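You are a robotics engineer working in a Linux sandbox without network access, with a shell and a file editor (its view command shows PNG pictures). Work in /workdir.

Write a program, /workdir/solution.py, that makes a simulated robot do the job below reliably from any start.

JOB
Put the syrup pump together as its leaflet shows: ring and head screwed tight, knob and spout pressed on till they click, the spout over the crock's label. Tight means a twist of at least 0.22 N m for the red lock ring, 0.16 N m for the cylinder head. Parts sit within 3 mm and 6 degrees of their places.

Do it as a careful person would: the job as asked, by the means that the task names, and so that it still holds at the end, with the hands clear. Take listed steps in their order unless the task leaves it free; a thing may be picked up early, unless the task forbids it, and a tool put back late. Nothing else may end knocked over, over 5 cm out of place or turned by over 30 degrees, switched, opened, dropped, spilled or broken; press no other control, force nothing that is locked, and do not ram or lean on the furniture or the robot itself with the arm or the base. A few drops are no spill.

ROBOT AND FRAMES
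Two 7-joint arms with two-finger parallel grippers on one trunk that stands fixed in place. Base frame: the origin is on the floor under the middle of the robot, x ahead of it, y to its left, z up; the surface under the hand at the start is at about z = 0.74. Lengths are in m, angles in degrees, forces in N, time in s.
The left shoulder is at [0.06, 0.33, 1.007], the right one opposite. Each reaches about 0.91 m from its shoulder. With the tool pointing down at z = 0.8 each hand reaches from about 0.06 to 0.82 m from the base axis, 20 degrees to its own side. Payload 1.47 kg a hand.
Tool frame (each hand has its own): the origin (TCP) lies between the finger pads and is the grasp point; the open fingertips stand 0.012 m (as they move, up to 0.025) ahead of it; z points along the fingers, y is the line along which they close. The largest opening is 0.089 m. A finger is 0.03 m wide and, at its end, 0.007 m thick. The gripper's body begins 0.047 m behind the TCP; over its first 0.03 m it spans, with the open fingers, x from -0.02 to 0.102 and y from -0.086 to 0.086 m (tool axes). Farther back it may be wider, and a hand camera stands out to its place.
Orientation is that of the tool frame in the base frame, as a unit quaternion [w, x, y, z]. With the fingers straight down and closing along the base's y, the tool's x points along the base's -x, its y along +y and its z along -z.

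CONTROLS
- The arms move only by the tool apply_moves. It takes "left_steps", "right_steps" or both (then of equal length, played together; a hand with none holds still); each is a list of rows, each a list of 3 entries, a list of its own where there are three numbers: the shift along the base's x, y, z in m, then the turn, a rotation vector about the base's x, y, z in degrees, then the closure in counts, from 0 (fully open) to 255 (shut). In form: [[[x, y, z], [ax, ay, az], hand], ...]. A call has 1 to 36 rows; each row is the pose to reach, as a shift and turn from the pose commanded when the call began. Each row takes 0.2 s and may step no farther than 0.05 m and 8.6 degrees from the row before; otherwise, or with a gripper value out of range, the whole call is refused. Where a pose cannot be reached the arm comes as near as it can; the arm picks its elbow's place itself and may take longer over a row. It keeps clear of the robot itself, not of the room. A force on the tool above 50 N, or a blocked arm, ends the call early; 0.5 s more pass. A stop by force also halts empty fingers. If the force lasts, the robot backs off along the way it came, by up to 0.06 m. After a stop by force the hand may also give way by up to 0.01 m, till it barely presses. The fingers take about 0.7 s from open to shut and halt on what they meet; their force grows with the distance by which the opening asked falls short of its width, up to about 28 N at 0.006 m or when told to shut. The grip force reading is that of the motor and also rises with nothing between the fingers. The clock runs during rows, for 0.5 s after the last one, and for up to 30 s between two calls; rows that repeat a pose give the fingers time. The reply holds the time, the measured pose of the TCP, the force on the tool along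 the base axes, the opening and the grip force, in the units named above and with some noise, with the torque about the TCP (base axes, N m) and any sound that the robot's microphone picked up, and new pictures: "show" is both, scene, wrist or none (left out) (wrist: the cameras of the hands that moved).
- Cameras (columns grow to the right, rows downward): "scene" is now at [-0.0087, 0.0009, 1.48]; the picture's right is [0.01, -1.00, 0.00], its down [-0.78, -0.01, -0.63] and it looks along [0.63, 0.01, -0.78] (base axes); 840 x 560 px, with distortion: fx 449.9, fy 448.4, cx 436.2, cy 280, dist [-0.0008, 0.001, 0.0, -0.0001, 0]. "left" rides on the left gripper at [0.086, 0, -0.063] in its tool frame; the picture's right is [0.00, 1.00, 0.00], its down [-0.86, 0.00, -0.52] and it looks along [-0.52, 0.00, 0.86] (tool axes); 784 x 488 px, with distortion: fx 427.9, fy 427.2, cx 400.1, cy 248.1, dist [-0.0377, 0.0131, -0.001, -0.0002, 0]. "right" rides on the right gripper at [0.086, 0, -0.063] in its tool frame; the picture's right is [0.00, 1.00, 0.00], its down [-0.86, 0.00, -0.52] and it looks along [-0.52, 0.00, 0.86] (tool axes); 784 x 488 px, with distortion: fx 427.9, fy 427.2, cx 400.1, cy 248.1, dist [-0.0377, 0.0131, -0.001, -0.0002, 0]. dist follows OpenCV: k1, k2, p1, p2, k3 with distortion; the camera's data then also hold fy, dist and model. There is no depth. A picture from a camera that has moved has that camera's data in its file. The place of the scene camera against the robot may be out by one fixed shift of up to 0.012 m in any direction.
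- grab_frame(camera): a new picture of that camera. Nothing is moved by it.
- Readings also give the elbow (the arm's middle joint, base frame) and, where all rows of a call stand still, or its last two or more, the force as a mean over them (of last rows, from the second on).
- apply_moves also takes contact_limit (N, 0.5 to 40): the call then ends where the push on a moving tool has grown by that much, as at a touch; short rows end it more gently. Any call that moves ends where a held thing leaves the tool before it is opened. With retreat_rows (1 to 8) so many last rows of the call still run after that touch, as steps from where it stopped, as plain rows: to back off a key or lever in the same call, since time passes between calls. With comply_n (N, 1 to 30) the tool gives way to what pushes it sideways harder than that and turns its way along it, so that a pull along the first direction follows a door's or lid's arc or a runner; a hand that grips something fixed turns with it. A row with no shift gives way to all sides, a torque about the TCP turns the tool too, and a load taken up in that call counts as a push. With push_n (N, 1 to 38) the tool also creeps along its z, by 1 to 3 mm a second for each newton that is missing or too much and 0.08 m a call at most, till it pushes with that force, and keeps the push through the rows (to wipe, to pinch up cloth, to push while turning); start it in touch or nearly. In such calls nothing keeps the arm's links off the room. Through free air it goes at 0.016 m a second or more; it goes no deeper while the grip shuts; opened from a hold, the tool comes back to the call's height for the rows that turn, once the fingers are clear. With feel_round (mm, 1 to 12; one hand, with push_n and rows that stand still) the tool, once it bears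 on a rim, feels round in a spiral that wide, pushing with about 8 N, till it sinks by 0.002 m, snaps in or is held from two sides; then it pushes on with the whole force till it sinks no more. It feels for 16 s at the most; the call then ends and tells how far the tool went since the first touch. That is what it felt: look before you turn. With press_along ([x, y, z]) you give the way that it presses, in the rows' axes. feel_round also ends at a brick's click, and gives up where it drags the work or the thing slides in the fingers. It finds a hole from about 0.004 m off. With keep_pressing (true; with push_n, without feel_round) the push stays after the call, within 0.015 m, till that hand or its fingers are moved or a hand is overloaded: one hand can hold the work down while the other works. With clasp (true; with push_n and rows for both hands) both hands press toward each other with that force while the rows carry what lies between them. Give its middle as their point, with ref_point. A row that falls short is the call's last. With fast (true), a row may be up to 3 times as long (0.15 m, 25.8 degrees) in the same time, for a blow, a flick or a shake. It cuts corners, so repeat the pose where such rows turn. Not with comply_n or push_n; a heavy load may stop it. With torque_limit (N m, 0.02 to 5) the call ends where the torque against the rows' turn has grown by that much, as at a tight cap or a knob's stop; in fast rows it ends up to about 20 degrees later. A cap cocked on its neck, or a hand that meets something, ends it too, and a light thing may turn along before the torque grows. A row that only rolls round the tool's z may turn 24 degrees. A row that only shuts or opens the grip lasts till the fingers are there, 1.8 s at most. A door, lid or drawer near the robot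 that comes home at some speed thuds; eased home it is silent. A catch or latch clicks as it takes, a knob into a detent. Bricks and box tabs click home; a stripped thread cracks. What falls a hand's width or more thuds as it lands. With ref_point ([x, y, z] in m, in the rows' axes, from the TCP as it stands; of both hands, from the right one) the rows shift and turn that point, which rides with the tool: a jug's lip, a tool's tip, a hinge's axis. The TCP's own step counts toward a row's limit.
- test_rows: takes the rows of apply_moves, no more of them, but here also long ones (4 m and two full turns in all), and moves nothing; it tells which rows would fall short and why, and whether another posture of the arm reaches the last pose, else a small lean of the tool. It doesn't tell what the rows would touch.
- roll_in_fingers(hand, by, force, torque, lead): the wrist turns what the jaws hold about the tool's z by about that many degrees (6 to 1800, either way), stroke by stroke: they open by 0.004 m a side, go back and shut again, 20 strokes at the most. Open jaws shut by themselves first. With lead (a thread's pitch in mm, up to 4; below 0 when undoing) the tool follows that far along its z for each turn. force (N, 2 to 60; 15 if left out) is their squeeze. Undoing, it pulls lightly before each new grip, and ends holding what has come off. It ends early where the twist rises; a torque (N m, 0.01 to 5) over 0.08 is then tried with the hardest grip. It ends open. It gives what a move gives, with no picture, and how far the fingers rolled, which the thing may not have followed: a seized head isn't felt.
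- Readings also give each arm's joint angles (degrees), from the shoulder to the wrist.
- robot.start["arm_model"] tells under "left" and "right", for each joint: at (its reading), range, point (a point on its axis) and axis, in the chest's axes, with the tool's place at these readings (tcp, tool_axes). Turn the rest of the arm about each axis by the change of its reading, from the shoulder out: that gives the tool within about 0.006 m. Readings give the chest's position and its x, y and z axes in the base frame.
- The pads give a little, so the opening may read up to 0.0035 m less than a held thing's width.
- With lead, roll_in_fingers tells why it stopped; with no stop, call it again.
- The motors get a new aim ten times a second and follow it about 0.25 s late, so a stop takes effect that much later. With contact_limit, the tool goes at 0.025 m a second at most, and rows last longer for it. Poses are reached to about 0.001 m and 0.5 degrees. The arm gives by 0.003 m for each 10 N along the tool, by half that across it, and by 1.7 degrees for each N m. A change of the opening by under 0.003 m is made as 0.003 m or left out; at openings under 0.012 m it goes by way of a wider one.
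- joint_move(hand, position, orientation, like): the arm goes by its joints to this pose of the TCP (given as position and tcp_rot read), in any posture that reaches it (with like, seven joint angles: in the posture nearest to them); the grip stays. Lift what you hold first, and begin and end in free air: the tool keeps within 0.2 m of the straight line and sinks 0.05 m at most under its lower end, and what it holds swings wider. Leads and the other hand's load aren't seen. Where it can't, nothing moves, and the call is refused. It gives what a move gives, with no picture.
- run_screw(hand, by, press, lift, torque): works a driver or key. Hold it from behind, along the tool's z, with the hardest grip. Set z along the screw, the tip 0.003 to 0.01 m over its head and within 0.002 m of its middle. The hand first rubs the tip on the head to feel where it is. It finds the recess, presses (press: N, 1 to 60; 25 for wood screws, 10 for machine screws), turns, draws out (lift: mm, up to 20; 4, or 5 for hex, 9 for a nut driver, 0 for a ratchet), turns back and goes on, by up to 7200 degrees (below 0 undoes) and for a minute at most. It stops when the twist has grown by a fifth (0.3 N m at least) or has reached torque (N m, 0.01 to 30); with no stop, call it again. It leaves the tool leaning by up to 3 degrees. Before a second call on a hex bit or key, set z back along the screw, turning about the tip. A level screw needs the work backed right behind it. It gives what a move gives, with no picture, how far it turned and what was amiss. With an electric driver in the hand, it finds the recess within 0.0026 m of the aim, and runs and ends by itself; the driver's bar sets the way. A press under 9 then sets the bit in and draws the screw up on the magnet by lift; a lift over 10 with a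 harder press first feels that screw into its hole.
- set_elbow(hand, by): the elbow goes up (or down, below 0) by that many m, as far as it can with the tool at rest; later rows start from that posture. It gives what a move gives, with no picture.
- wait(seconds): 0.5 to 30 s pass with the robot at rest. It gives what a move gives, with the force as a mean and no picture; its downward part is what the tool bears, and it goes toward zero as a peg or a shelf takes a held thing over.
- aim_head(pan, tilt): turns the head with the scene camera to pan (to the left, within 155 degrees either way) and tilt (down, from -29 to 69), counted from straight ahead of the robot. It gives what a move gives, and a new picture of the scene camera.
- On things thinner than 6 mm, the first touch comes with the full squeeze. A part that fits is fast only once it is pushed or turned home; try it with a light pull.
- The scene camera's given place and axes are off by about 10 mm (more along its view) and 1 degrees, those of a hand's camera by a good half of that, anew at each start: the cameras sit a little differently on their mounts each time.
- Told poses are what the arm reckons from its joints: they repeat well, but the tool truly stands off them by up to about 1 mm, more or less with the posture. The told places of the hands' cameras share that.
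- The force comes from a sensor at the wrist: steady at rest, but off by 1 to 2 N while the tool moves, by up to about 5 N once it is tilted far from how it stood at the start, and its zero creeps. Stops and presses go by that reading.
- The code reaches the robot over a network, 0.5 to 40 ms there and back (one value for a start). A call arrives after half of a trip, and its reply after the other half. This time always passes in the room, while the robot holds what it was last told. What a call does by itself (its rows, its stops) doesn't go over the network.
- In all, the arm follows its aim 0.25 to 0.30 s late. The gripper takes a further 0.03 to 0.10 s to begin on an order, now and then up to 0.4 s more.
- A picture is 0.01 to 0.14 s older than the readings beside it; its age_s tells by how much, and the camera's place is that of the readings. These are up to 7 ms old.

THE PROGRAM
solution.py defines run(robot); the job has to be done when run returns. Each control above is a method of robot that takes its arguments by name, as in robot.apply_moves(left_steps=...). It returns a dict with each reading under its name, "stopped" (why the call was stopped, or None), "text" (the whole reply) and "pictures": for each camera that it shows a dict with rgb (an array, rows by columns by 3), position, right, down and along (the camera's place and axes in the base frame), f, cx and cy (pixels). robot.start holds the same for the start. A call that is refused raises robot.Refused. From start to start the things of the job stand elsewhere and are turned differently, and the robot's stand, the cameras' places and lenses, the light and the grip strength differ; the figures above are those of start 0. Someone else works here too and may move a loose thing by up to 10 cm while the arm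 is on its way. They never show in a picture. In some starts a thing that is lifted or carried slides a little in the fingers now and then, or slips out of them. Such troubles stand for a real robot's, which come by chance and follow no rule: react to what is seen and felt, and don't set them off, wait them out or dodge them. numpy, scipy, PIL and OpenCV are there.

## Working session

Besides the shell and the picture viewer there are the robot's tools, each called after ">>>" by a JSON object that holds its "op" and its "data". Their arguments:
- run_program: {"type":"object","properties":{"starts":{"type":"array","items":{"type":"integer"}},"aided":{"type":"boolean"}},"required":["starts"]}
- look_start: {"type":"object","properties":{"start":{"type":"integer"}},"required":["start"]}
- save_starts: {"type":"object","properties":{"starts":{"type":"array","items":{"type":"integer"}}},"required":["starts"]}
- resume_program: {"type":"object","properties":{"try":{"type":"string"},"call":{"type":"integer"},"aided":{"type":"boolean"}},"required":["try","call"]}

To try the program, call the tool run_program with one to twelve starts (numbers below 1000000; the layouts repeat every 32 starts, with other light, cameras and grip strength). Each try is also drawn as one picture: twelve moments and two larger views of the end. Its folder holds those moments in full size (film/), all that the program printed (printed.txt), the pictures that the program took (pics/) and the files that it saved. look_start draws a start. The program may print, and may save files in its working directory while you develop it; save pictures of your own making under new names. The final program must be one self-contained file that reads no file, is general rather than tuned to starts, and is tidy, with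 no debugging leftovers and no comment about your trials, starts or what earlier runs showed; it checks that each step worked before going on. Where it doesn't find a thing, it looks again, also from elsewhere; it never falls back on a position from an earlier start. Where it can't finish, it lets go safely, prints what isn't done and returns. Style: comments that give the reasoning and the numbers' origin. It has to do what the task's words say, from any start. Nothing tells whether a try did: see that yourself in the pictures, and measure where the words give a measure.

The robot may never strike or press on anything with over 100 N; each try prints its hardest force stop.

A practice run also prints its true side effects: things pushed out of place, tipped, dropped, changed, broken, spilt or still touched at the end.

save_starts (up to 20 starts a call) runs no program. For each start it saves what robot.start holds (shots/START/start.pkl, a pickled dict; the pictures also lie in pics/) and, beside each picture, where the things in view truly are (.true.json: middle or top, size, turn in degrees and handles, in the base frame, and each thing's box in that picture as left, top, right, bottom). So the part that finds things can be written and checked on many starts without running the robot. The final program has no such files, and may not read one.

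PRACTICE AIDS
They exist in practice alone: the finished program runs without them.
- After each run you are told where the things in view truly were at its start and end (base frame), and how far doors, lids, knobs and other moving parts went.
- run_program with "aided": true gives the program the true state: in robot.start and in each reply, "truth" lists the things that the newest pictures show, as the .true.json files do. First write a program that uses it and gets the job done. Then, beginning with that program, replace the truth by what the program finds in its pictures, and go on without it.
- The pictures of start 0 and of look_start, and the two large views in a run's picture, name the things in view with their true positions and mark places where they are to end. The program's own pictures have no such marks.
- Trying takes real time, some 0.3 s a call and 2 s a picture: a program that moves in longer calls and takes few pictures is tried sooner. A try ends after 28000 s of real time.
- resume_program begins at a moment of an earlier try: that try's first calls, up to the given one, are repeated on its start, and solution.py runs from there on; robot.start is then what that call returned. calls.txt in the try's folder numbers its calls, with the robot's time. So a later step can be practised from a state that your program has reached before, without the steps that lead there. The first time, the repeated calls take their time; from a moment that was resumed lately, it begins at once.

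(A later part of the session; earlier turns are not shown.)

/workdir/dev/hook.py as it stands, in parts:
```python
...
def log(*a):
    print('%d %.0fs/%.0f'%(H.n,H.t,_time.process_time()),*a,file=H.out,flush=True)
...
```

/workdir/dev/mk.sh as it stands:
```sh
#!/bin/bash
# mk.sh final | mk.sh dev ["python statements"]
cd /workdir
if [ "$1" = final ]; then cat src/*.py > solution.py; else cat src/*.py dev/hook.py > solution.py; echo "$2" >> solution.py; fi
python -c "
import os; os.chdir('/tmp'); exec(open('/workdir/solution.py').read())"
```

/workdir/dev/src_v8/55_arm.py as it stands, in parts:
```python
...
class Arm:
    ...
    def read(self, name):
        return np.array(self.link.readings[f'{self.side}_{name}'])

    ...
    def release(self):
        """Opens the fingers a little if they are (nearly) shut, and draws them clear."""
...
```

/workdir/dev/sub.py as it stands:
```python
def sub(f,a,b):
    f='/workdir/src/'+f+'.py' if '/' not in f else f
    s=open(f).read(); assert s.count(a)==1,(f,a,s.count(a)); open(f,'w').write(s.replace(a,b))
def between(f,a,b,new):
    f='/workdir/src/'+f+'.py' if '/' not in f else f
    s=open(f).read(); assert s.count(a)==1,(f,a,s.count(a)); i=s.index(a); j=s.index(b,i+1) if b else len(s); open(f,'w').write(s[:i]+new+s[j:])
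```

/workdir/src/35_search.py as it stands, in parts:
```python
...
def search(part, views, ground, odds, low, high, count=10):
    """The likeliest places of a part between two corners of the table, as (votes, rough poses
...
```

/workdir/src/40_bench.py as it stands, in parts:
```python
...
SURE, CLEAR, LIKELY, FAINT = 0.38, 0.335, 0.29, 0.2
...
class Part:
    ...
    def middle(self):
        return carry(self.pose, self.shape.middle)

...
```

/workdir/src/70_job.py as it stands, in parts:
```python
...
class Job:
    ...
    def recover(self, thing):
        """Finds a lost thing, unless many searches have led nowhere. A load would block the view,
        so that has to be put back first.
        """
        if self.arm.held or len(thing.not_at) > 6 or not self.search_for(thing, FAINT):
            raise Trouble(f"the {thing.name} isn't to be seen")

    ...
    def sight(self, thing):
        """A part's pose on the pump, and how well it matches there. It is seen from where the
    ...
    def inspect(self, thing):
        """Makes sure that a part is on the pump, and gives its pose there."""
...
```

```bash
cd /workdir && sed -n '/== pump body/,$p' runs/065_start411/log.txt | grep -v " plan " | cut -c1-170 | head -70; echo; sed -n '/== pump body/,/DONE pump body/p' runs/065_start410/log.txt | grep -v " plan " | cut -c1-170 | head -60
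```

```text
54 101s/36 == pump body
62 111s/37   measure pump body m0.48 [0.63  0.096 0.805] hd176.9 ln0.0 err[-0.5  0.6  1.2] true hd177 ln0
66 115s/37     fit still_there m0.53 [0.1 0.  0.1] [-0.   0.2  1.2]
67 118s/37     touches take False [-0.1  0.1 -0.3] [0.3 0.1 0. ]
69 122s/37   taken w 0.0381 27.9
76 130s/37     fit slid m0.44 [-0.1  0.3  0.2] [ 0.9 -0.  -1. ]
76 130s/37     fit check_hold m0.30 [ 0.   0.1 -0. ] [ 0.1 -0.  -0. ]
76 130s/37   hold [ 0.673 -0.022  0.989] hd135.8 ln13.9 err[0.4 0.  1.1] true hd134 ln14
76 130s/37   measure crock m0.63 [ 0.693 -0.036  0.79 ] hd172.3 ln0.0 err[-1.3  0.3  0.2] true hd172 ln0
78 133s/37     touches aim False [ 0.4 -0.  -0.5] [ 0.2 -0.1 -2.5]
80 134s/37     fit slid m0.48 [-0.  0. -0.] [ 0.1 -0.  -0.1]
80 134s/37     fit check_hold m0.48 [-0.  0. -0.] [ 0. -0.  0.]
80 134s/37   hold [ 0.693 -0.036  0.915] hd172.1 ln0.7 err[-0.2  0.6  1.6] true hd172 ln1
80 134s/37     fit still_there m0.75 [-0.   0.1 -0.1] [ 0.8 -0.3  0.6]
80 134s/38     fit opening_for m0.68 [-0.  0. -0.] [ 0.9 -0.2  0.1]
84 138s/38     touches ease_into_crock False [0.1 0.9 0.1] [ 0.4 -0.2 -2.8]
87 146s/38     touches ease_into_crock False [ 0.2 -0.4  0. ] [ 0.7 -0.2 -2.6]
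88 148s/38     touches ease_into_crock False [0.  0.3 0.8] [ 0.1  0.  -2.7]
91 155s/38     touches put_on True [-0.   0.2 10.1] [-0.3 -0.3 -1.8]
101 165s/38   measure crock m0.53 [ 0.693 -0.036  0.791] hd172.4 ln0.0 err[-0.6  0.1  0.6] true hd172 ln0
101 165s/38     fit sight m0.51 [-0. -0.  0.] [ 0.  -0.1  1. ]
101 165s/38     evidence 1.00
101 165s/38 DONE pump body [ 0.693 -0.036  0.81 ] hd172.4 ln0.0 err[-0.5  0.1  0.4] true hd172 ln0
101 165s/38 == cover
101 165s/39   bearing w22 0.7 right pad[-0.  0. 13.] pick hd-8 ln7 place hd-8 ln7
101 165s/44   bearing w22 0.7 right pad[-0.  0. 13.] pick hd-8 ln7 place hd-8 ln7
107 178s/44   measure crock m0.53 [ 0.694 -0.036  0.79 ] hd172.3 ln0.0 err[-0.5  0.1  0.4] true hd172 ln0
107 178s/44     fit sight m0.50 [ 0.1 -0.1 -0. ] [ 0.  -0.1  1.1]
107 178s/44     evidence 1.00
111 182s/44     fit still_there m0.56 [-0.  -0.2  0. ] [ 0.1 -0.2  0.9]
112 185s/44     touches reach_for False [-0.1 -0.3  0.5] [ 0.4 -0.3  0. ]
125 204s/45   measure crock m0.11 [0.655 0.035 0.79 ] hd148.5 ln0.0 err[-17.6   9.1  -0. ] true hd153 ln0
125 204s/48   find crock m0.15 [0.685 0.02  0.79 ] hd-27.5 ln0.0 err[11.6 -5.8 -0.2] true hd153 ln0
134 221s/52   find crock m0.31 [0.672 0.029 0.79 ] hd153.2 ln0.0 err[-1.5  2.8 -0. ] true hd153 ln0
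143 238s/57   find crock m0.28 [0.672 0.029 0.79 ] hd153.2 ln0.0 err[-1.5  2.6  0.2] true hd153 ln0
152 251s/60   find crock m0.31 [0.671 0.029 0.79 ] hd153.3 ln0.0 err[-1.6  2.6  0.4] true hd153 ln0
161 269s/64   find crock m0.10 [ 0.483 -0.11   0.79 ] hd-0.0 ln0.0 err[-189.6 -136.3    0. ] true hd153 ln0
171 285s/67   find crock m0.06 [0.691 0.454 0.79 ] hd75.7 ln0.0 err[ 18.3 428.    0. ] true hd153 ln0
181 303s/70   find crock m0.08 [ 0.542 -0.485  0.79 ] hd-89.7 ln0.0 err[-131.2 -511.4    0.1] true hd153 ln0
191 320s/74   find crock m0.11 [0.695 0.228 0.792] hd-3.2 ln0.0 err[ 22.4 202.2   2. ] true hd153 ln0
201 338s/77   find crock m0.10 [ 0.685 -0.429  0.79 ] hd-180.0 ln0.0 err[  11.7 -455.     0. ] true hd153 ln0
212 356s/80   find crock m0.09 [0.149 0.199 0.79 ] hd89.9 ln0.0 err[-524.1  173.4    0. ] true hd153 ln0
222 374s/84   find crock m0.11 [ 0.593 -0.414  0.79 ] hd90.1 ln0.0 err[ -79.9 -440.1    0. ] true hd153 ln0
228 385s/84   measure crock m0.40 [0.672 0.027 0.79 ] hd153.0 ln0.0 err[-0.9  0.9 -0. ] true hd153 ln0
228 385s/84     fit sight m0.51 [-0.  -0.1  0.2] [-0.5  1.8  0.9]
228 385s/84     evidence 1.00
228 385s/85   bearing w22 0.9 right pad[-0.  0. 13.] pick hd-27 ln15 place hd-27 ln15
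234 393s/85   measure crock m0.39 [0.672 0.029 0.79 ] hd153.2 ln0.0 err[-1.4  2.6  0.2] true hd153 ln0
234 393s/85     fit sight m0.49 [-0.1 -0.1  0. ] [ 0.  -0.   0.4]
234 393s/85     evidence 1.00
238 397s/85     fit still_there m0.47 [ 0.1  0.5 -0.2] [-0.1 -0.4 -2.7]
239 401s/85     touches reach_for False [ 0.   0.  -0.1] [ 0.4  0.1 -0.2]
251 414s/85   measure crock m0.25 [0.658 0.034 0.79 ] hd148.5 ln0.0 err[-6.7  3.8 -0.1] true hd149 ln0
251 414s/88   find crock m0.29 [0.663 0.03  0.79 ] hd147.4 ln0.0 err[-1.7  0.5  0.3] true hd149 ln0
251 414s/88     fit sight m0.51 [-0.1 -0.  -0. ] [-0.  -0.   0.5]
251 414s/88     evidence 1.00
259 428s/88   measure cover m0.51 [0.693 0.226 0.748] hd176.9 ln0.0 err[-0.2  0.7 -0.5] true hd177 ln0
263 433s/89     fit still_there m0.67 [ 0.1 -0.   0. ] [-0.3 -0.2 -0.2]
264 436s/89     touches take False [-0.1 -0.3 -0.5] [-0.3 -0.1 -0.3]
266 439s/89   taken w 0.0081 28.0
273 448s/89     fit slid m0.56 [ 0.   0.3 -0.1] [ 0.  -0.   0.3]
273 448s/89     fit check_hold m0.53 [ 0.   0.1 -0. ] [ 0.1 -0.   0.2]
273 448s/89   hold [0.621 0.026 0.962] hd87.4 ln0.5 err[-0.7  0.  -0.5] true hd87 ln0
273 448s/89   measure crock m0.40 [0.663 0.03  0.79 ] hd147.3 ln0.0 err[-1.6  0.1  0.1] true hd149 ln0
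275 452s/89     touches aim False [-0.2  0.2 -0.9] [-0.2 -0.3 -1. ]
277 453s/89     fit slid m0.53 [-0.1 -0.1 -0. ] [-0.  -0.1 -0. ]
277 453s/89     fit check_hold m0.52 [-0. -0. -0.] [-0. -0. -0.]
277 453s/89   hold [0.663 0.03  0.892] hd147.1 ln0.4 err[ 0.3 -0.3  0.5] true hd147 ln0
277 453s/89     fit still_there m0.50 [-0.   0.2  1.4] [ 1.5 -0.4  0.3]
277 453s/89     fit opening_for m0.42 [ 0.  -0.  -0.1] [0.  0.1 0.1]

53 102s/37 == pump body
61 119s/38   measure pump body m0.49 [0.685 0.191 0.804] hd-13.8 ln0.0 err[ 0.3 -1.2  0.1] true hd-13 ln0
67 128s/38     fit still_there m0.54 [ 0.3 -0.1  0.2] [ 0.4  0.9 -0.2]
68 131s/38     touches take False [-0.  -0.  -0.5] [-0.5  0.6 -0.3]
70 135s/38   taken w 0.038 28.0
78 147s/39     fit slid m0.52 [ 0.6  0.4 -0. ] [-1.4 -0.   4.4]
78 147s/39     fit check_hold m0.23 [ 0.  0. -0.] [ 0.1 -0.  -0. ]
78 147s/39   hold [0.636 0.089 0.97 ] hd133.3 ln11.1 err[-0.2 -1.8  0.2] true hd134 ln11
78 147s/39   measure crock m0.68 [0.61  0.048 0.79 ] hd172.0 ln0.0 err[ 0.5 -2.1  0. ] true hd172 ln0
80 150s/39     touches aim False [0.  0.7 0.1] [-0.2  0.6 -2.5]
82 151s/39     fit slid m0.54 [ 0.  -0.1 -0. ] [-0.  0. -0.]
82 151s/39     fit check_hold m0.54 [ 0. -0. -0.] [-0. -0. -0.]
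82 151s/39   hold [0.611 0.048 0.914] hd172.3 ln0.2 err[-0.2 -1.3  0.3] true hd172 ln0
82 151s/39     fit still_there m0.70 [-0.4 -0.1  0. ] [-0.7 -0.2 -0.2]
82 151s/39     fit opening_for m0.61 [-0.   0.   0.1] [-0. -0.  0.]
86 156s/39     touches ease_into_crock False [ 0.2 -0.2 -0.4] [-0.3 -0.1 -2.4]
89 163s/39     touches ease_into_crock False [-0.7  0.6 -0.4] [-0.2  0.1 -2.8]
90 165s/39     touches ease_into_crock False [ 0.4 -0.6  0.5] [-0.2  0.4 -2.3]
93 172s/39     touches put_on True [-0.3  0.   9.6] [-0.4  0.5 -1.9]
103 184s/39   measure crock m0.41 [0.61  0.047 0.79 ] hd172.1 ln0.0 err[ 0.2 -2.7 -0.3] true hd172 ln0
103 184s/39     fit sight m0.48 [-0.4 -0.2 -0.2] [ 0.2 -0.4 -0.1]
103 184s/39     evidence 1.00
103 184s/39 DONE pump body [0.61  0.047 0.81 ] hd172.1 ln0.0 err[ 0.2 -1.7  0.4] true hd172 ln0
```

```bash
cd /workdir && python - <<'E'
import glob,re,numpy as np
R=[]
for f in sorted(glob.glob('runs/05[2-7]_*/log.txt')+glob.glob('runs/04[6-9]_*/log.txt')+glob.glob('runs/06[35]_*/log.txt')):
    part=''
    L=open(f).read().splitlines()
    for i,l in enumerate(L):
        if '==' in l: part=l.split('==')[1]
        m=re.search(r'measure crock m([\d.]+) .*err\[(.*?)\]',l)
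        if m:
            e=np.array(m[2].split(),float); nx=re.search(r'find crock m([\d.]+) .*err\[(.*?)\]',L[i+1]) if i+1<len(L) else None
            R.append((float(m[1]),np.hypot(*e[:2]),f.split('/')[1],l.split()[0],part,nx and (nx[1],nx[2])))
a=np.array([r[:2] for r in R]); good=a[:,1]<4.5
print(len(a),np.quantile(a[good,0],[0,.001,.01,.05,.5]))
for r in sorted(R,key=lambda r:r[0]):
    if (r[1]<4.5 and r[0]<.31) or (r[1]>=4.5 and r[0]>.15): print('%.2f %.1f'%r[:2],*r[2:])
E
```

```text
1101 [0.22 0.31 0.33 0.37 0.44]
0.22 2.2 052_start308 693  spout ('0.39', '-1.3 -0.9  0. ')
0.25 7.7 065_start411 251  cover ('0.29', '-1.7  0.5  0.3')
0.36 4.9 053_start320 283  small ball ('0.37', ' 4.3 -2.3  0.4')
```

```bash
cd /workdir && python - <<'E'
import sys; sys.path.insert(0,'dev')
from sub import sub
sub('70_job',"""            thing.not_at += (middle[:2],)
            self.recover(thing)
""","""            if thing is not self.crock:  # nothing else on the bench passes for that
                thing.not_at += (middle[:2],)
            self.recover(thing)
""")
sub('70_job',"""            arm.release()
            self.inspect(handle[0])
""","""            arm.release()
            self.recover(self.crock)
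""")
sub('70_job',"""        frame, match = self.sight(thing)
        if match > 0.7 * FAINT:
            return frame
""","""        for _ in range(2):
            frame, match = self.sight(thing)
            if match > 0.7 * FAINT:
                return frame
            self.recover(self.crock)  # close views show little of it, and may have misplaced it
""")
sub('70_job',"for attempt in range(7):","for attempt in range(10):")
E
python - <<'E'
import glob,cv2,numpy as np
fs=sorted(glob.glob('/workdir/runs/064_start400/pics/*.png'),key=lambda f:int(f.split('/')[-1].split('_')[0]))
fs=fs[-100:-12:2][:42]
ims=[]
for f in fs:
    im=cv2.resize(cv2.imread(f),None,fx=.36,fy=.36,interpolation=cv2.INTER_AREA); cv2.putText(im,f.split('/')[-1][:-4],(4,16),0,.5,(0,255,255)); ims.append(im)
cv2.imwrite('/workdir/dev/a.png',np.vstack([np.hstack(ims[i:i+6]) for i in range(0,42,6)]))
E
```

```text
(no output)
```

View /workdir/dev/a.png

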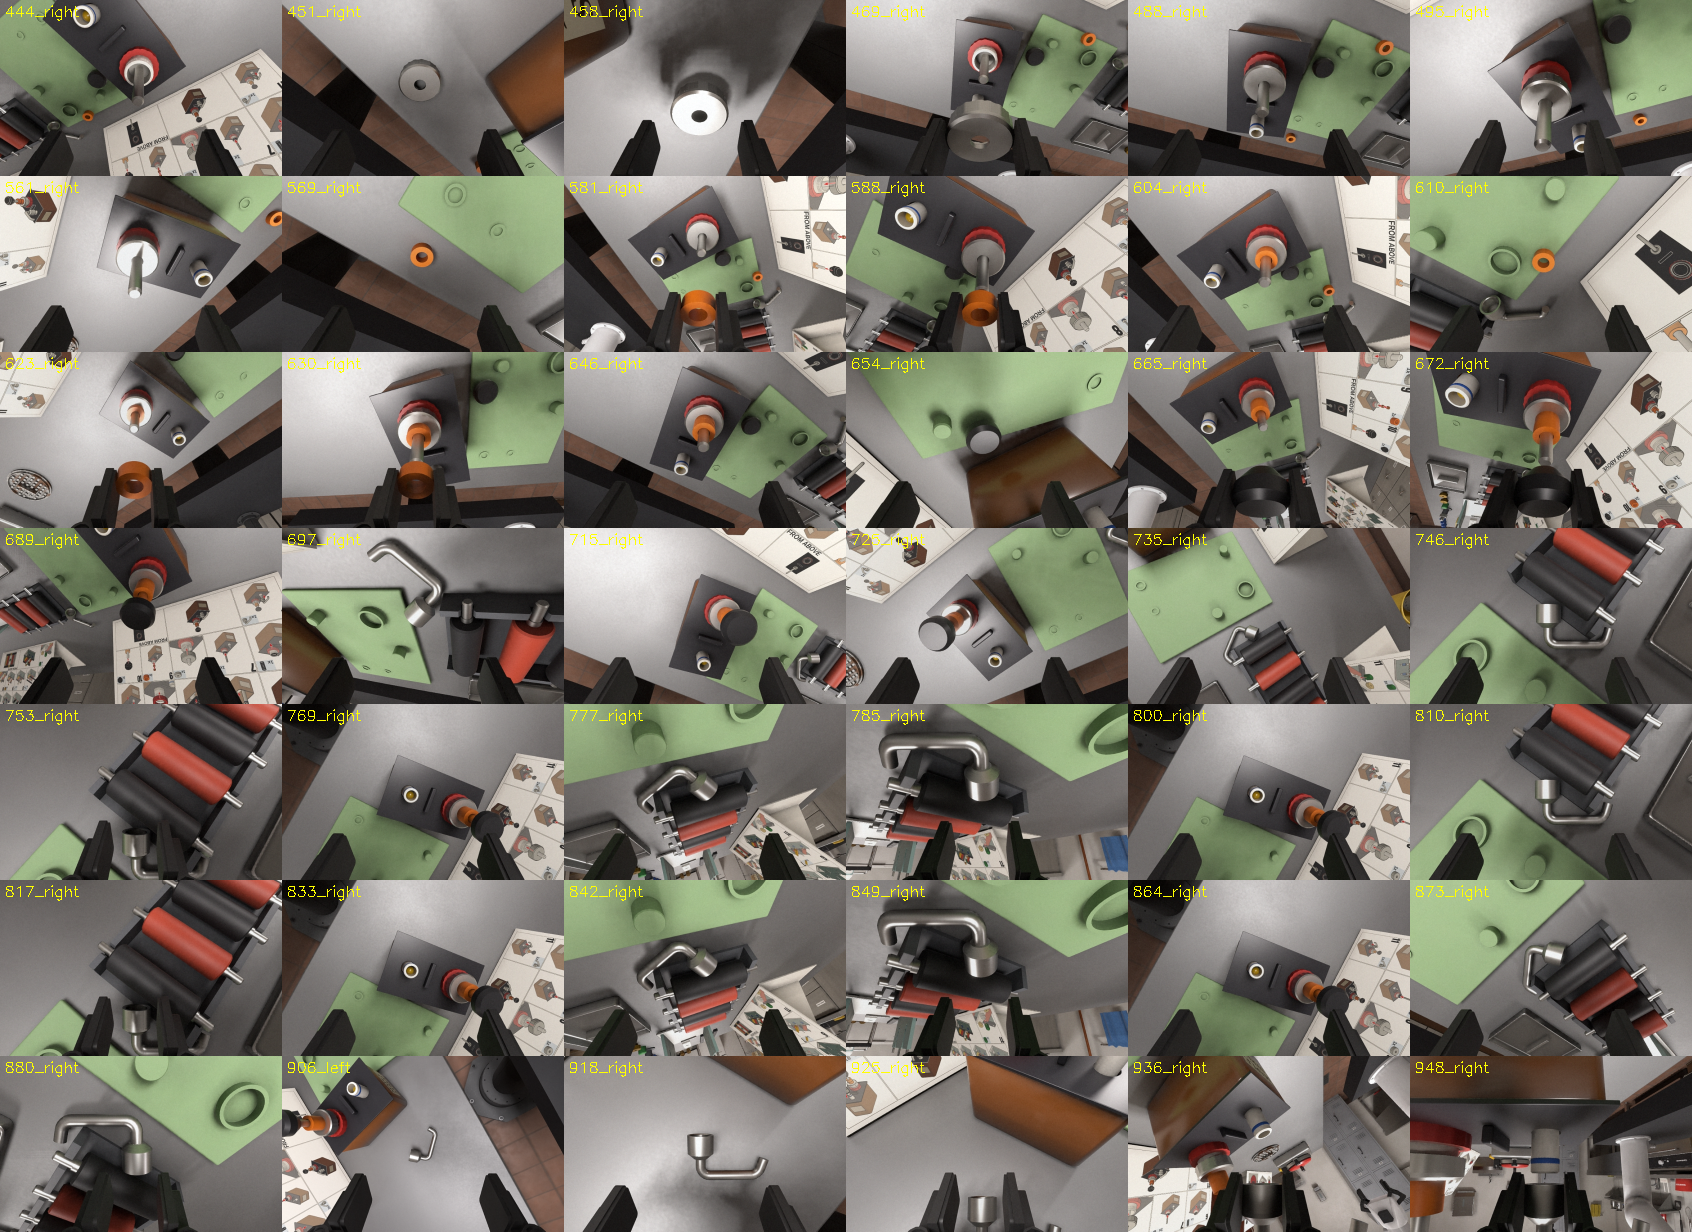

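```bash
cd /workdir && awk 'length>100' src/*.py; dev/mk.sh final; rm -rf dev/src_v9; cp -r src dev/src_v9; md5sum solution.py; diff -r dev/src_v8 src
```

```text
e93f925322da180e1883442374f414d2  solution.py
diff -r dev/src_v8/70_job.py src/70_job.py
120c120,121
<             thing.not_at += (middle[:2],)
---
>             if thing is not self.crock:  # nothing else on the bench passes for that
>                 thing.not_at += (middle[:2],)
200c201
<             self.inspect(handle[0])
---
>             self.recover(self.crock)
563,565c564,568
<         frame, match = self.sight(thing)
<         if match > 0.7 * FAINT:
<             return frame
---
>         for _ in range(2):
>             frame, match = self.sight(thing)
>             if match > 0.7 * FAINT:
>                 return frame
>             self.recover(self.crock)  # close views show little of it, and may have misplaced it
646c649
<         for attempt in range(7):
---
>         for attempt in range(10):
```

>>> {"op": "run_program", "data": {"starts": [443,412,413,414,415,416,417,418,419,420,421,422]}}

```text
start 443: the program ran to its end; ended at 1313 s after 898 calls; force stops 0; side effects: none; picture: runs/066_start443/film.png
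truly, at the start (base frame, m): syrup crock middle [0.694, -0.036, 0.79], turned -98.0 degrees; pump body middle [0.63, 0.095, 0.804], turned -93.0 degrees; crock cover middle [0.693, 0.225, 0.748], turned -93.0 degrees; large valve ball middle [0.561, -0.097, 0.749], turned 162.0 degrees; small valve ball middle [0.489, -0.066, 0.746], turned -169.0 degrees; pump spring middle [0.64, -0.368, 0.774], turned -88.0 degrees; plunger middle [0.634, -0.17, 0.795], turned -124.0 degrees; portion collar middle [0.546, -0.021, 0.746], turned 142.0 degrees; portion collar middle [0.431, -0.127, 0.746], turned -112.0 degrees; red lock ring middle [0.482, 0.113, 0.746], turned 135.0 degrees; cylinder head middle [0.509, 0.278, 0.748], turned 64.0 degrees; pump knob middle [0.613, -0.239, 0.761], turned 115.0 degrees; pump spout middle [0.591, -0.295, 0.775], turned -90.0 degrees; drying board middle [0.615, -0.23, 0.754], turned -90.0 degrees; crumb pan middle [0.5, -0.5, 0.749], turned -90.0 degrees; black roller middle [0.675, -0.406, 0.765], turned -90.0 degrees
truly, at the end (base frame, m): syrup crock middle [0.67, 0.019, 0.79], turned -105.0 degrees; pump body middle [0.67, 0.018, 0.81], turned -106.0 degrees; crock cover middle [0.67, 0.018, 0.848], turned -106.0 degrees; large valve ball middle [0.709, 0.007, 0.771], turned -43.0 degrees; small valve ball middle [0.622, 0.031, 0.859], turned -15.0 degrees; plunger middle [0.709, 0.007, 0.887], turned -24.0 degrees; portion collar middle [0.709, 0.007, 0.886], turned 137.0 degrees; portion collar middle [0.709, 0.007, 0.898], turned -47.0 degrees; red lock ring middle [0.709, 0.007, 0.849], turned 130.0 degrees; cylinder head middle [0.709, 0.007, 0.872], turned 29.0 degrees; pump knob middle [0.709, 0.007, 0.937],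 turned -159.0 degrees; pump spout middle [0.591, 0.04, 0.885], turned -105.0 degrees; crumb pan middle [0.5, -0.5, 0.749], turned -90.0 degrees; brass thumb nut middle [0.48, -0.642, 0.748], turned -90.0 degrees; black thumb nut middle [0.615, 0.612, 0.822], turned -90.0 degrees; brass thumb nut middle [0.48, -0.704, 0.748], turned -90.0 degrees
The pump is together.

start 412: the program ran to its end; ended at 1216 s after 807 calls; force stops 0; side effects: none; picture: runs/066_start412/film.png
truly, at the start (base frame, m): syrup crock middle [0.68, 0.002, 0.79], turned 98.0 degrees; pump body middle [0.632, 0.143, 0.804], turned -90.0 degrees; crock cover middle [0.71, 0.268, 0.748], turned -92.0 degrees; large valve ball middle [0.531, -0.041, 0.749], turned 92.0 degrees; small valve ball middle [0.534, -0.149, 0.754], turned 1.0 degrees; pump spring middle [0.468, -0.035, 0.775], turned -55.0 degrees; plunger middle [0.634, -0.119, 0.795], turned 168.0 degrees; portion collar middle [0.836, -0.263, 0.746], turned 89.0 degrees; portion collar middle [0.459, -0.263, 0.746], turned 172.0 degrees; red lock ring middle [0.486, 0.048, 0.746], turned -118.0 degrees; cylinder head middle [0.566, 0.241, 0.748], turned 90.0 degrees; pump knob middle [0.897, -0.149, 0.753], turned -159.0 degrees; pump spout middle [0.591, -0.245, 0.775], turned -90.0 degrees; drying board middle [0.615, -0.18, 0.754], turned -90.0 degrees; crumb pan middle [0.5, -0.45, 0.749], turned -90.0 degrees; black roller middle [0.675, -0.355, 0.765], turned -90.0 degrees
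truly, at the end (base frame, m): syrup crock middle [0.681, 0.002, 0.79], turned 98.0 degrees; pump body middle [0.682, 0.003, 0.81], turned 97.0 degrees; crock cover middle [0.683, 0.003, 0.848], turned 97.0 degrees; small valve ball middle [0.732, 0.008, 0.859], turned 6.0 degrees; plunger middle [0.642, -0.002, 0.887], turned -157.0 degrees; portion collar middle [0.642, -0.002, 0.898], turned 47.0 degrees; portion collar middle [0.642, -0.002, 0.886], turned -46.0 degrees; red lock ring middle [0.642, -0.002, 0.849], turned -71.0 degrees; cylinder head middle [0.642, -0.002, 0.872], turned 94.0 degrees; pump knob middle [0.642, -0.002, 0.937], turned -133.0 degrees; pump spout middle [0.764, 0.013, 0.885], turned 97.0 degrees; brass thumb nut middle [0.48, -0.592, 0.748], turned -90.0 degrees; crumb pan middle [0.5, -0.45, 0.749], turned -90.0 degrees; brass thumb nut middle [0.48, -0.654, 0.748], turned -90.0 degrees; green nozzle cap middle [0.48, -0.716, 0.75], turned -90.0 degrees; black thumb nut middle [0.615, 0.662, 0.822], turned -90.0 degrees
The pump is together.

start 413: the program ran to its end; ended at 1319 s after 845 calls; force stops 0; side effects: none; picture: runs/066_start413/film.png
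truly, at the start (base frame, m): syrup crock middle [0.668, 0.002, 0.79], turned -86.0 degrees; pump body middle [0.563, 0.132, 0.804], turned -95.0 degrees; crock cover middle [0.636, 0.281, 0.748], turned -104.0 degrees; large valve ball middle [0.513, 0.013, 0.749], turned -97.0 degrees; small valve ball middle [0.698, -0.115, 0.754], turned 125.0 degrees; pump spring middle [0.69, -0.212, 0.783], turned 0.0 degrees; plunger middle [0.482, -0.32, 0.787], turned 21.0 degrees; portion collar middle [0.451, 0.148, 0.746], turned -7.0 degrees; portion collar middle [0.51, -0.076, 0.752], turned -76.0 degrees; red lock ring middle [0.423, -0.019, 0.746], turned 126.0 degrees; cylinder head middle [0.453, 0.292, 0.748], turned -29.0 degrees; pump knob middle [0.713, -0.292, 0.757], turned -98.0 degrees; pump spout middle [0.376, -0.131, 0.752], turned 17.0 degrees; crumb pan middle [0.45, -0.45, 0.749], turned -90.0 degrees; black roller middle [0.625, -0.355, 0.765], turned -90.0 degrees; drying board middle [0.565, -0.18, 0.754], turned -90.0 degrees
truly, at the end (base frame, m): syrup crock middle [0.668, 0.004, 0.79], turned -87.0 degrees; pump body middle [0.669, 0.003, 0.81], turned -89.0 degrees; crock cover middle [0.668, 0.004, 0.848], turned -89.0 degrees; large valve ball middle [0.709, 0.004, 0.771], turned 152.0 degrees; small valve ball middle [0.619, 0.003, 0.859], turned -133.0 degrees; plunger middle [0.709, 0.004, 0.887], turned -3.0 degrees; portion collar middle [0.709, 0.005, 0.898], turned -123.0 degrees; portion collar middle [0.709, 0.005, 0.886], turned -93.0 degrees; red lock ring middle [0.709, 0.004, 0.849], turned 37.0 degrees; cylinder head middle [0.709, 0.004, 0.872], turned -36.0 degrees; pump knob middle [0.709, 0.004, 0.937], turned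 -13.0 degrees; pump spout middle [0.587, 0.003, 0.885], turned -91.0 degrees; brass thumb nut middle [0.43, -0.592, 0.748], turned -90.0 degrees; crumb pan middle [0.45, -0.45, 0.749], turned -90.0 degrees; brass thumb nut middle [0.43, -0.654, 0.748], turned -90.0 degrees; black thumb nut middle [0.565, 0.662, 0.822], turned -90.0 degrees
The pump is together.

start 414: the program ran to its end; ended at 1403 s after 851 calls; force stops 0; side effects: none; picture: runs/066_start414/film.png
truly, at the start (base frame, m): syrup crock middle [0.57, 0.11, 0.79], turned -90.0 degrees; pump body middle [0.581, 0.226, 0.804], turned -91.0 degrees; crock cover middle [0.645, 0.387, 0.748], turned -89.0 degrees; large valve ball middle [0.385, 0.177, 0.749], turned 38.0 degrees; small valve ball middle [0.701, 0.208, 0.746], turned -3.0 degrees; pump spring middle [0.408, -0.184, 0.754], turned 92.0 degrees; plunger middle [0.522, -0.19, 0.795], turned -35.0 degrees; portion collar middle [0.599, -0.01, 0.754], turned 144.0 degrees; portion collar middle [0.599, -0.075, 0.754], turned -166.0 degrees; red lock ring middle [0.386, -0.096, 0.746], turned 162.0 degrees; cylinder head middle [0.48, 0.389, 0.748], turned -45.0 degrees; pump knob middle [0.723, 0.03, 0.76], turned 2.0 degrees; pump spout middle [0.416, 0.087, 0.752], turned 98.0 degrees; drying board middle [0.577, -0.098, 0.754], turned -89.0 degrees; black roller middle [0.625, -0.255, 0.765], turned -90.0 degrees; crumb pan middle [0.45, -0.35, 0.749], turned -90.0 degrees
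truly, at the end (base frame, m): syrup crock middle [0.582, 0.24, 0.79], turned -96.0 degrees; pump body middle [0.582, 0.24, 0.81], turned -96.0 degrees; crock cover middle [0.581, 0.24, 0.848], turned -95.0 degrees; plunger middle [0.621, 0.235, 0.887], turned 100.0 degrees; portion collar middle [0.621, 0.234, 0.898], turned 46.0 degrees; portion collar middle [0.622, 0.235, 0.886], turned 96.0 degrees; red lock ring middle [0.622, 0.235, 0.849], turned 177.0 degrees; cylinder head middle [0.622, 0.235, 0.872], turned -158.0 degrees; pump knob middle [0.621, 0.235, 0.937], turned -74.0 degrees; pump spout middle [0.5, 0.249, 0.885], turned -95.0 degrees; brass thumb nut middle [0.43, -0.492, 0.748], turned -90.0 degrees; brass thumb nut middle [0.43, -0.554, 0.748], turned -90.0 degrees; green nozzle cap middle [0.43, -0.616, 0.75], turned -90.0 degrees; batter nozzle middle [0.43, -0.685, 0.769], turned -90.0 degrees; crumb pan middle [0.45, -0.35, 0.749], turned -90.0 degrees; nozzle holder middle [0.43, -0.685, 0.753], turned -90.0 degrees
The pump is together.

start 415: the program ran to its end; ended at 1402 s after 856 calls; force stops 0; side effects: none; picture: runs/066_start415/film.png
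truly, at the start (base frame, m): syrup crock middle [0.444, 0.15, 0.79], turned 82.0 degrees; pump body middle [0.526, 0.291, 0.804], turned -77.0 degrees; crock cover middle [0.558, 0.459, 0.748], turned -98.0 degrees; large valve ball middle [0.346, -0.081, 0.749], turned 176.0 degrees; small valve ball middle [0.711, -0.01, 0.746], turned 163.0 degrees; pump spring middle [0.572, 0.106, 0.775], turned -36.0 degrees; plunger middle [0.35, 0.039, 0.787], turned 60.0 degrees; portion collar middle [0.677, 0.247, 0.746], turned -46.0 degrees; portion collar middle [0.552, 0.04, 0.754], turned -105.0 degrees; red lock ring middle [0.363, 0.268, 0.746], turned -104.0 degrees; cylinder head middle [0.369, 0.451, 0.748], turned 47.0 degrees; pump knob middle [0.694, 0.142, 0.753], turned 117.0 degrees; pump spout middle [0.491, -0.095, 0.775], turned -90.0 degrees; drying board middle [0.515, -0.03, 0.754], turned -90.0 degrees; black roller middle [0.575, -0.205, 0.765], turned -90.0 degrees; crumb pan middle [0.4, -0.3, 0.749], turned -90.0 degrees
truly, at the end (base frame, m): syrup crock middle [0.444, 0.15, 0.79], turned 82.0 degrees; pump body middle [0.444, 0.15, 0.81], turned 82.0 degrees; crock cover middle [0.445, 0.15, 0.848], turned 83.0 degrees; plunger middle [0.405, 0.156, 0.887], turned 83.0 degrees; portion collar middle [0.405, 0.155, 0.898], turned 10.0 degrees; portion collar middle [0.405, 0.155, 0.886], turned -103.0 degrees; red lock ring middle [0.405, 0.156, 0.849], turned 160.0 degrees; cylinder head middle [0.405, 0.156, 0.872], turned 153.0 degrees; pump knob middle [0.405, 0.156, 0.937], turned 116.0 degrees; pump spout middle [0.526, 0.139, 0.885], turned 82.0 degrees; brass thumb nut middle [0.38, -0.504, 0.748], turned -90.0 degrees; brass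 thumb nut middle [0.38, -0.442, 0.748], turned -90.0 degrees; green nozzle cap middle [0.38, -0.566, 0.75], turned -90.0 degrees; batter nozzle middle [0.38, -0.635, 0.769], turned -90.0 degrees; nozzle holder middle [0.38, -0.635, 0.753], turned -90.0 degrees; roller frame middle [0.525, -0.56, 0.806], turned -90.0 degrees
spout: it slipped out of the fingers
The pump is together.

start 416: the program ran to its end; ended at 1315 s after 828 calls; force stops 0; side effects: none; picture: runs/066_start416/film.png
truly, at the start (base frame, m): syrup crock middle [0.62, 0.049, 0.79], turned -91.0 degrees; pump body middle [0.591, 0.204, 0.804], turned -170.0 degrees; crock cover middle [0.727, 0.363, 0.748], turned 93.0 degrees; large valve ball middle [0.442, -0.09, 0.749], turned -80.0 degrees; small valve ball middle [0.662, -0.032, 0.754], turned -93.0 degrees; pump spring middle [0.693, 0.202, 0.775], turned -16.0 degrees; plunger middle [0.512, -0.048, 0.796], turned 54.0 degrees; portion collar middle [0.752, 0.01, 0.746], turned -135.0 degrees; portion collar middle [0.712, -0.224, 0.754], turned 59.0 degrees; red lock ring middle [0.467, 0.219, 0.746], turned 107.0 degrees; cylinder head middle [0.461, 0.059, 0.748], turned -23.0 degrees; pump knob middle [0.574, -0.099, 0.761], turned 107.0 degrees; pump spout middle [0.535, -0.257, 0.751], turned -162.0 degrees; drying board middle [0.615, -0.13, 0.754], turned -90.0 degrees; crumb pan middle [0.5, -0.4, 0.749], turned -90.0 degrees; black roller middle [0.675, -0.305, 0.765], turned -90.0 degrees
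truly, at the end (base frame, m): syrup crock middle [0.539, 0.048, 0.79], turned -93.0 degrees; pump body middle [0.539, 0.048, 0.81], turned -91.0 degrees; crock cover middle [0.54, 0.048, 0.848], turned -91.0 degrees; plunger middle [0.579, 0.047, 0.887], turned 124.0 degrees; portion collar middle [0.579, 0.047, 0.886], turned -33.0 degrees; portion collar middle [0.579, 0.047, 0.898], turned -42.0 degrees; red lock ring middle [0.579, 0.047, 0.849], turned -139.0 degrees; cylinder head middle [0.579, 0.047, 0.872], turned -123.0 degrees; pump knob middle [0.579, 0.047, 0.937], turned -160.0 degrees; pump spout middle [0.457, 0.049, 0.885], turned -91.0 degrees; brass thumb nut middle [0.48, -0.542, 0.748], turned -90.0 degrees; brass thumb nut middle [0.48, -0.604, 0.748], turned -90.0 degrees; crumb pan middle [0.5, -0.4, 0.749], turned -90.0 degrees; green nozzle cap middle [0.48, -0.666, 0.75], turned -90.0 degrees; batter nozzle middle [0.48, -0.735, 0.769], turned -90.0 degrees; nozzle holder middle [0.48, -0.735, 0.753], turned -90.0 degrees
The pump is together.

start 417: the program ran to its end; ended at 1339 s after 812 calls; force stops 0; side effects: none; picture: runs/066_start417/film.png
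truly, at the start (base frame, m): syrup crock middle [0.54, -0.002, 0.79], turned -81.0 degrees; pump body middle [0.473, 0.159, 0.804], turned -97.0 degrees; crock cover middle [0.645, 0.323, 0.748], turned 85.0 degrees; large valve ball middle [0.441, -0.214, 0.757], turned -90.0 degrees; small valve ball middle [0.527, -0.252, 0.754], turned 162.0 degrees; pump spring middle [0.71, -0.037, 0.775], turned -35.0 degrees; plunger middle [0.677, -0.167, 0.795], turned 88.0 degrees; portion collar middle [0.603, -0.265, 0.754], turned 158.0 degrees; portion collar middle [0.489, -0.14, 0.754], turned -114.0 degrees; red lock ring middle [0.387, 0.025, 0.746], turned -19.0 degrees; cylinder head middle [0.427, 0.306, 0.748], turned -114.0 degrees; pump knob middle [0.69, 0.086, 0.753], turned 70.0 degrees; pump spout middle [0.366, -0.123, 0.752], turned 3.0 degrees; crumb pan middle [0.45, -0.45, 0.749], turned -90.0 degrees; black roller middle [0.625, -0.355, 0.765], turned -90.0 degrees; red roller middle [0.625, -0.417, 0.765], turned -90.0 degrees
truly, at the end (base frame, m): syrup crock middle [0.542, -0.001, 0.79], turned -81.0 degrees; pump body middle [0.543, -0.001, 0.81], turned -82.0 degrees; crock cover middle [0.542, 0.0, 0.848], turned -81.0 degrees; small valve ball middle [0.494, -0.007, 0.859], turned -91.0 degrees; plunger middle [0.583, 0.005, 0.888], turned 67.0 degrees; portion collar middle [0.583, 0.005, 0.886], turned 117.0 degrees; portion collar middle [0.582, 0.005, 0.898], turned 115.0 degrees; red lock ring middle [0.582, 0.005, 0.849], turned 9.0 degrees; cylinder head middle [0.582, 0.005, 0.872], turned -46.0 degrees; pump knob middle [0.583, 0.005, 0.937], turned 17.0 degrees; pump spout middle [0.461, -0.013, 0.885], turned -82.0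 degrees; brass thumb nut middle [0.43, -0.592, 0.748], turned -90.0 degrees; crumb pan middle [0.45, -0.45, 0.749], turned -90.0 degrees; brass thumb nut middle [0.43, -0.654, 0.748], turned -90.0 degrees; black thumb nut middle [0.565, 0.662, 0.822], turned -90.0 degrees; green nozzle cap middle [0.43, -0.716, 0.75], turned -90.0 degrees
cover: it slipped out of the fingers
The pump is together.

start 418: the program ran to its end; ended at 1321 s after 819 calls; force stops 0; side effects: none; picture: runs/066_start418/film.png
truly, at the start (base frame, m): syrup crock middle [0.518, -0.029, 0.79], turned -92.0 degrees; pump body middle [0.622, 0.099, 0.804], turned -91.0 degrees; crock cover middle [0.569, 0.25, 0.748], turned -75.0 degrees; large valve ball middle [0.666, 0.005, 0.749], turned 122.0 degrees; small valve ball middle [0.335, -0.163, 0.746], turned 23.0 degrees; pump spring middle [0.488, -0.287, 0.783], turned 176.0 degrees; plunger middle [0.439, -0.316, 0.795], turned 90.0 degrees; portion collar middle [0.357, -0.083, 0.746], turned -176.0 degrees; portion collar middle [0.607, -0.222, 0.754], turned 145.0 degrees; red lock ring middle [0.381, 0.094, 0.746], turned 27.0 degrees; cylinder head middle [0.384, 0.236, 0.748], turned 34.0 degrees; pump knob middle [0.372, -0.018, 0.753], turned 126.0 degrees; pump spout middle [0.686, -0.113, 0.752], turned 14.0 degrees; black roller middle [0.575, -0.405, 0.765], turned -90.0 degrees; red roller middle [0.575, -0.467, 0.765], turned -90.0 degrees; drying board middle [0.515, -0.23, 0.754], turned -90.0 degrees
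truly, at the end (base frame, m): syrup crock middle [0.52, -0.029, 0.79], turned -92.0 degrees; pump body middle [0.52, -0.029, 0.81], turned -92.0 degrees; crock cover middle [0.519, -0.029, 0.848], turned -92.0 degrees; large valve ball middle [0.56, -0.03, 0.771], turned 172.0 degrees; small valve ball middle [0.47, -0.026, 0.859], turned -159.0 degrees; plunger middle [0.56, -0.03, 0.887], turned -147.0 degrees; portion collar middle [0.56, -0.03, 0.898], turned -53.0 degrees; portion collar middle [0.56, -0.03, 0.886], turned 27.0 degrees; red lock ring middle [0.56, -0.03, 0.849], turned -46.0 degrees; cylinder head middle [0.56, -0.03, 0.872], turned 134.0 degrees; pump knob middle [0.56, -0.03, 0.937], turned -11.0 degrees; pump spout middle [0.437, -0.026, 0.885], turned -92.0 degrees; black thumb nut middle [0.515, 0.612, 0.822], turned -90.0 degrees; crumb pan middle [0.4, -0.5, 0.749], turned -90.0 degrees; brass thumb nut middle [0.38, -0.642, 0.748], turned -90.0 degrees; brass thumb nut middle [0.38, -0.704, 0.748], turned -90.0 degrees
The pump is together.

start 419: the program ran to its end; ended at 1247 s after 776 calls; force stops 0; side effects: none; picture: runs/066_start419/film.png
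truly, at the start (base frame, m): syrup crock middle [0.59, 0.149, 0.79], turned -95.0 degrees; pump body middle [0.651, 0.276, 0.804], turned 98.0 degrees; crock cover middle [0.639, 0.426, 0.748], turned -95.0 degrees; large valve ball middle [0.489, 0.0, 0.757], turned -70.0 degrees; small valve ball middle [0.474, 0.09, 0.746], turned -173.0 degrees; pump spring middle [0.736, -0.051, 0.775], turned 103.0 degrees; plunger middle [0.693, -0.107, 0.795], turned -13.0 degrees; portion collar middle [0.381, 0.06, 0.746], turned -151.0 degrees; portion collar middle [0.66, -0.043, 0.754], turned -95.0 degrees; red lock ring middle [0.467, 0.258, 0.746], turned 11.0 degrees; cylinder head middle [0.412, 0.339, 0.748], turned -102.0 degrees; pump knob middle [0.718, 0.012, 0.753], turned -45.0 degrees; pump spout middle [0.535, -0.108, 0.775], turned -90.0 degrees; crumb pan middle [0.45, -0.3, 0.749], turned -90.0 degrees; drying board middle [0.558, -0.043, 0.754], turned -90.0 degrees; black roller middle [0.625, -0.205, 0.765], turned -90.0 degrees
truly, at the end (base frame, m): syrup crock middle [0.591, 0.148, 0.79], turned -95.0 degrees; pump body middle [0.592, 0.149, 0.81], turned -95.0 degrees; crock cover middle [0.591, 0.149, 0.848], turned -95.0 degrees; plunger middle [0.631, 0.145, 0.887], turned 10.0 degrees; portion collar middle [0.632, 0.146, 0.886], turned -65.0 degrees; portion collar middle [0.632, 0.145, 0.898], turned -72.0 degrees; red lock ring middle [0.631, 0.145, 0.849], turned -175.0 degrees; cylinder head middle [0.631, 0.145, 0.872], turned 76.0 degrees; pump knob middle [0.631, 0.145, 0.937], turned -52.0 degrees; pump spout middle [0.51, 0.157, 0.885], turned -96.0 degrees; brass thumb nut middle [0.43, -0.504, 0.748], turned -90.0 degrees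; green nozzle cap middle [0.43, -0.566, 0.75], turned -90.0 degrees; brass thumb nut middle [0.43, -0.442, 0.748], turned -90.0 degrees; batter nozzle middle [0.43, -0.635, 0.769], turned -90.0 degrees; nozzle holder middle [0.43, -0.635, 0.753], turned -90.0 degrees; blue spacer middle [0.415, -0.725, 0.756], turned -90.0 degrees
The pump is together.

start 420: the program ran to its end; ended at 1394 s after 851 calls; force stops 0; side effects: none; picture: runs/066_start420/film.png
truly, at the start (base frame, m): syrup crock middle [0.613, 0.067, 0.79], turned -89.0 degrees; pump body middle [0.72, 0.187, 0.804], turned -97.0 degrees; crock cover middle [0.595, 0.346, 0.748], turned -104.0 degrees; large valve ball middle [0.796, 0.056, 0.749], turned 49.0 degrees; small valve ball middle [0.671, -0.241, 0.746], turned 74.0 degrees; pump spring middle [0.443, 0.082, 0.775], turned 8.0 degrees; plunger middle [0.515, -0.166, 0.795], turned 3.0 degrees; portion collar middle [0.746, 0.044, 0.746], turned 118.0 degrees; portion collar middle [0.523, -0.235, 0.752], turned 95.0 degrees; red lock ring middle [0.426, 0.208, 0.746], turned 4.0 degrees; cylinder head middle [0.413, 0.312, 0.748], turned -142.0 degrees; pump knob middle [0.722, -0.133, 0.761], turned -138.0 degrees; pump spout middle [0.442, -0.121, 0.752], turned 26.0 degrees; drying board middle [0.615, -0.13, 0.754], turned -90.0 degrees; crumb pan middle [0.5, -0.4, 0.749], turned -90.0 degrees; black roller middle [0.675, -0.305, 0.765], turned -90.0 degrees
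truly, at the end (base frame, m): syrup crock middle [0.536, 0.065, 0.79], turned -90.0 degrees; pump body middle [0.536, 0.064, 0.81], turned -90.0 degrees; crock cover middle [0.536, 0.065, 0.848], turned -91.0 degrees; small valve ball middle [0.485, 0.065, 0.859], turned -103.0 degrees; plunger middle [0.576, 0.064, 0.887], turned 120.0 degrees; portion collar middle [0.576, 0.065, 0.898], turned 17.0 degrees; portion collar middle [0.576, 0.065, 0.886], turned 169.0 degrees; red lock ring middle [0.576, 0.064, 0.849], turned -25.0 degrees; cylinder head middle [0.576, 0.064, 0.872], turned 156.0 degrees; pump knob middle [0.576, 0.064, 0.937], turned 142.0 degrees; pump spout middle [0.453, 0.065, 0.885], turned -91.0 degrees; brass thumb nut middle [0.48, -0.542, 0.748], turned -90.0 degrees; brass thumb nut middle [0.48, -0.604, 0.748], turned -90.0 degrees; crumb pan middle [0.5, -0.4, 0.749], turned -90.0 degrees; green nozzle cap middle [0.48, -0.666, 0.75], turned -90.0 degrees; batter nozzle middle [0.48, -0.735, 0.769], turned -90.0 degrees
The pump is together.

start 421: the program ran to its end; ended at 1287 s after 811 calls; force stops 0; side effects: none; picture: runs/066_start421/film.png
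truly, at the start (base frame, m): syrup crock middle [0.57, 0.01, 0.79], turned -90.0 degrees; pump body middle [0.606, 0.139, 0.804], turned 71.0 degrees; crock cover middle [0.639, 0.292, 0.748], turned -98.0 degrees; large valve ball middle [0.597, -0.067, 0.749], turned 159.0 degrees; small valve ball middle [0.448, -0.034, 0.746], turned 122.0 degrees; pump spring middle [0.525, -0.166, 0.783], turned 130.0 degrees; plunger middle [0.697, 0.02, 0.787], turned 95.0 degrees; portion collar middle [0.661, -0.295, 0.746], turned -117.0 degrees; portion collar middle [0.399, -0.022, 0.746], turned -131.0 degrees; red lock ring middle [0.45, 0.181, 0.746], turned -77.0 degrees; cylinder head middle [0.446, 0.365, 0.748], turned 121.0 degrees; pump knob middle [0.439, 0.062, 0.753], turned 18.0 degrees; pump spout middle [0.541, -0.245, 0.775], turned -90.0 degrees; drying board middle [0.565, -0.18, 0.754], turned -90.0 degrees; black roller middle [0.625, -0.355, 0.765], turned -90.0 degrees; crumb pan middle [0.45, -0.45, 0.749], turned -90.0 degrees
truly, at the end (base frame, m): syrup crock middle [0.57, 0.01, 0.79], turned -90.0 degrees; pump body middle [0.57, 0.01, 0.81], turned -90.0 degrees; crock cover middle [0.569, 0.01, 0.848], turned -90.0 degrees; small valve ball middle [0.52, 0.01, 0.859], turned -58.0 degrees; plunger middle [0.609, 0.011, 0.887], turned 105.0 degrees; portion collar middle [0.61, 0.011, 0.886], turned 127.0 degrees; portion collar middle [0.61, 0.011, 0.898], turned -56.0 degrees; red lock ring middle [0.61, 0.01, 0.849], turned -81.0 degrees; cylinder head middle [0.61, 0.01, 0.872], turned -18.0 degrees; pump knob middle [0.609, 0.011, 0.937], turned -10.0 degrees; pump spout middle [0.487, 0.011, 0.885], turned -91.0 degrees;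 brass thumb nut middle [0.43, -0.592, 0.748], turned -90.0 degrees; crumb pan middle [0.45, -0.45, 0.749], turned -90.0 degrees; brass thumb nut middle [0.43, -0.654, 0.748], turned -90.0 degrees; black thumb nut middle [0.565, 0.662, 0.822], turned -90.0 degrees; green nozzle cap middle [0.43, -0.716, 0.75], turned -90.0 degrees
plunger: the fingers came down on something
plunger: the fingers came down on something
The pump is together.

start 422: the program ran to its end; ended at 1241 s after 798 calls; force stops 0; side effects: none; picture: runs/066_start422/film.png
truly, at the start (base frame, m): syrup crock middle [0.59, 0.16, 0.79], turned -98.0 degrees; pump body middle [0.585, 0.306, 0.804], turned -92.0 degrees; crock cover middle [0.598, 0.461, 0.748], turned -95.0 degrees; large valve ball middle [0.387, -0.031, 0.749], turned -130.0 degrees; small valve ball middle [0.47, 0.224, 0.746], turned -18.0 degrees; pump spring middle [0.78, -0.05, 0.775], turned 59.0 degrees; plunger middle [0.468, 0.051, 0.797], turned 160.0 degrees; portion collar middle [0.422, 0.162, 0.746], turned -68.0 degrees; portion collar middle [0.394, 0.111, 0.746], turned -113.0 degrees; red lock ring middle [0.425, 0.482, 0.746], turned 118.0 degrees; cylinder head middle [0.4, 0.362, 0.748], turned -97.0 degrees; pump knob middle [0.425, 0.283, 0.753], turned 163.0 degrees; pump spout middle [0.541, -0.095, 0.775], turned -90.0 degrees; drying board middle [0.565, -0.03, 0.754], turned -90.0 degrees; crumb pan middle [0.45, -0.3, 0.749], turned -90.0 degrees; black roller middle [0.625, -0.205, 0.765], turned -90.0 degrees
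truly, at the end (base frame, m): syrup crock middle [0.593, 0.159, 0.79], turned -98.0 degrees; pump body middle [0.595, 0.158, 0.81], turned -97.0 degrees; crock cover middle [0.594, 0.158, 0.848], turned -97.0 degrees; plunger middle [0.634, 0.153, 0.887], turned -130.0 degrees; portion collar middle [0.635, 0.153, 0.898], turned 92.0 degrees; portion collar middle [0.635, 0.153, 0.886], turned 79.0 degrees; red lock ring middle [0.634, 0.153, 0.849], turned 136.0 degrees; cylinder head middle [0.634, 0.153, 0.872], turned -70.0 degrees; pump knob middle [0.634, 0.153, 0.937], turned -131.0 degrees; pump spout middle [0.513, 0.168, 0.885], turned -97.0 degrees; brass thumb nut middle [0.43, -0.504, 0.748], turned -90.0 degrees; green nozzle cap middle [0.43, -0.566, 0.75], turned -90.0 degrees; brass thumb nut middle [0.43, -0.442, 0.748], turned -90.0 degrees; batter nozzle middle [0.43, -0.635, 0.769], turned -90.0 degrees; nozzle holder middle [0.43, -0.635, 0.753], turned -90.0 degrees; blue spacer middle [0.415, -0.725, 0.756], turned -90.0 degrees
The pump is together.
```

```bash
cd /workdir && python - <<'E'
import glob,cv2,numpy as np
ims=[]
for d in sorted(glob.glob('runs/066_*')):
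    fs=sorted(glob.glob(d+'/pics/*.png'),key=lambda f:int(f.split('/')[-1].split('_')[0]))
    im=cv2.imread(fs[-1])[40:440,192:592]; im=cv2.resize(im,None,fx=.75,fy=.75,interpolation=cv2.INTER_AREA); cv2.putText(im,d[-3:],(4,16),0,.5,(0,255,255)); ims.append(im)
cv2.imwrite('dev/a.png',np.vstack([np.hstack(ims[i:i+4]) for i in range(0,12,4)]))
E
```

```text
(no output)
```

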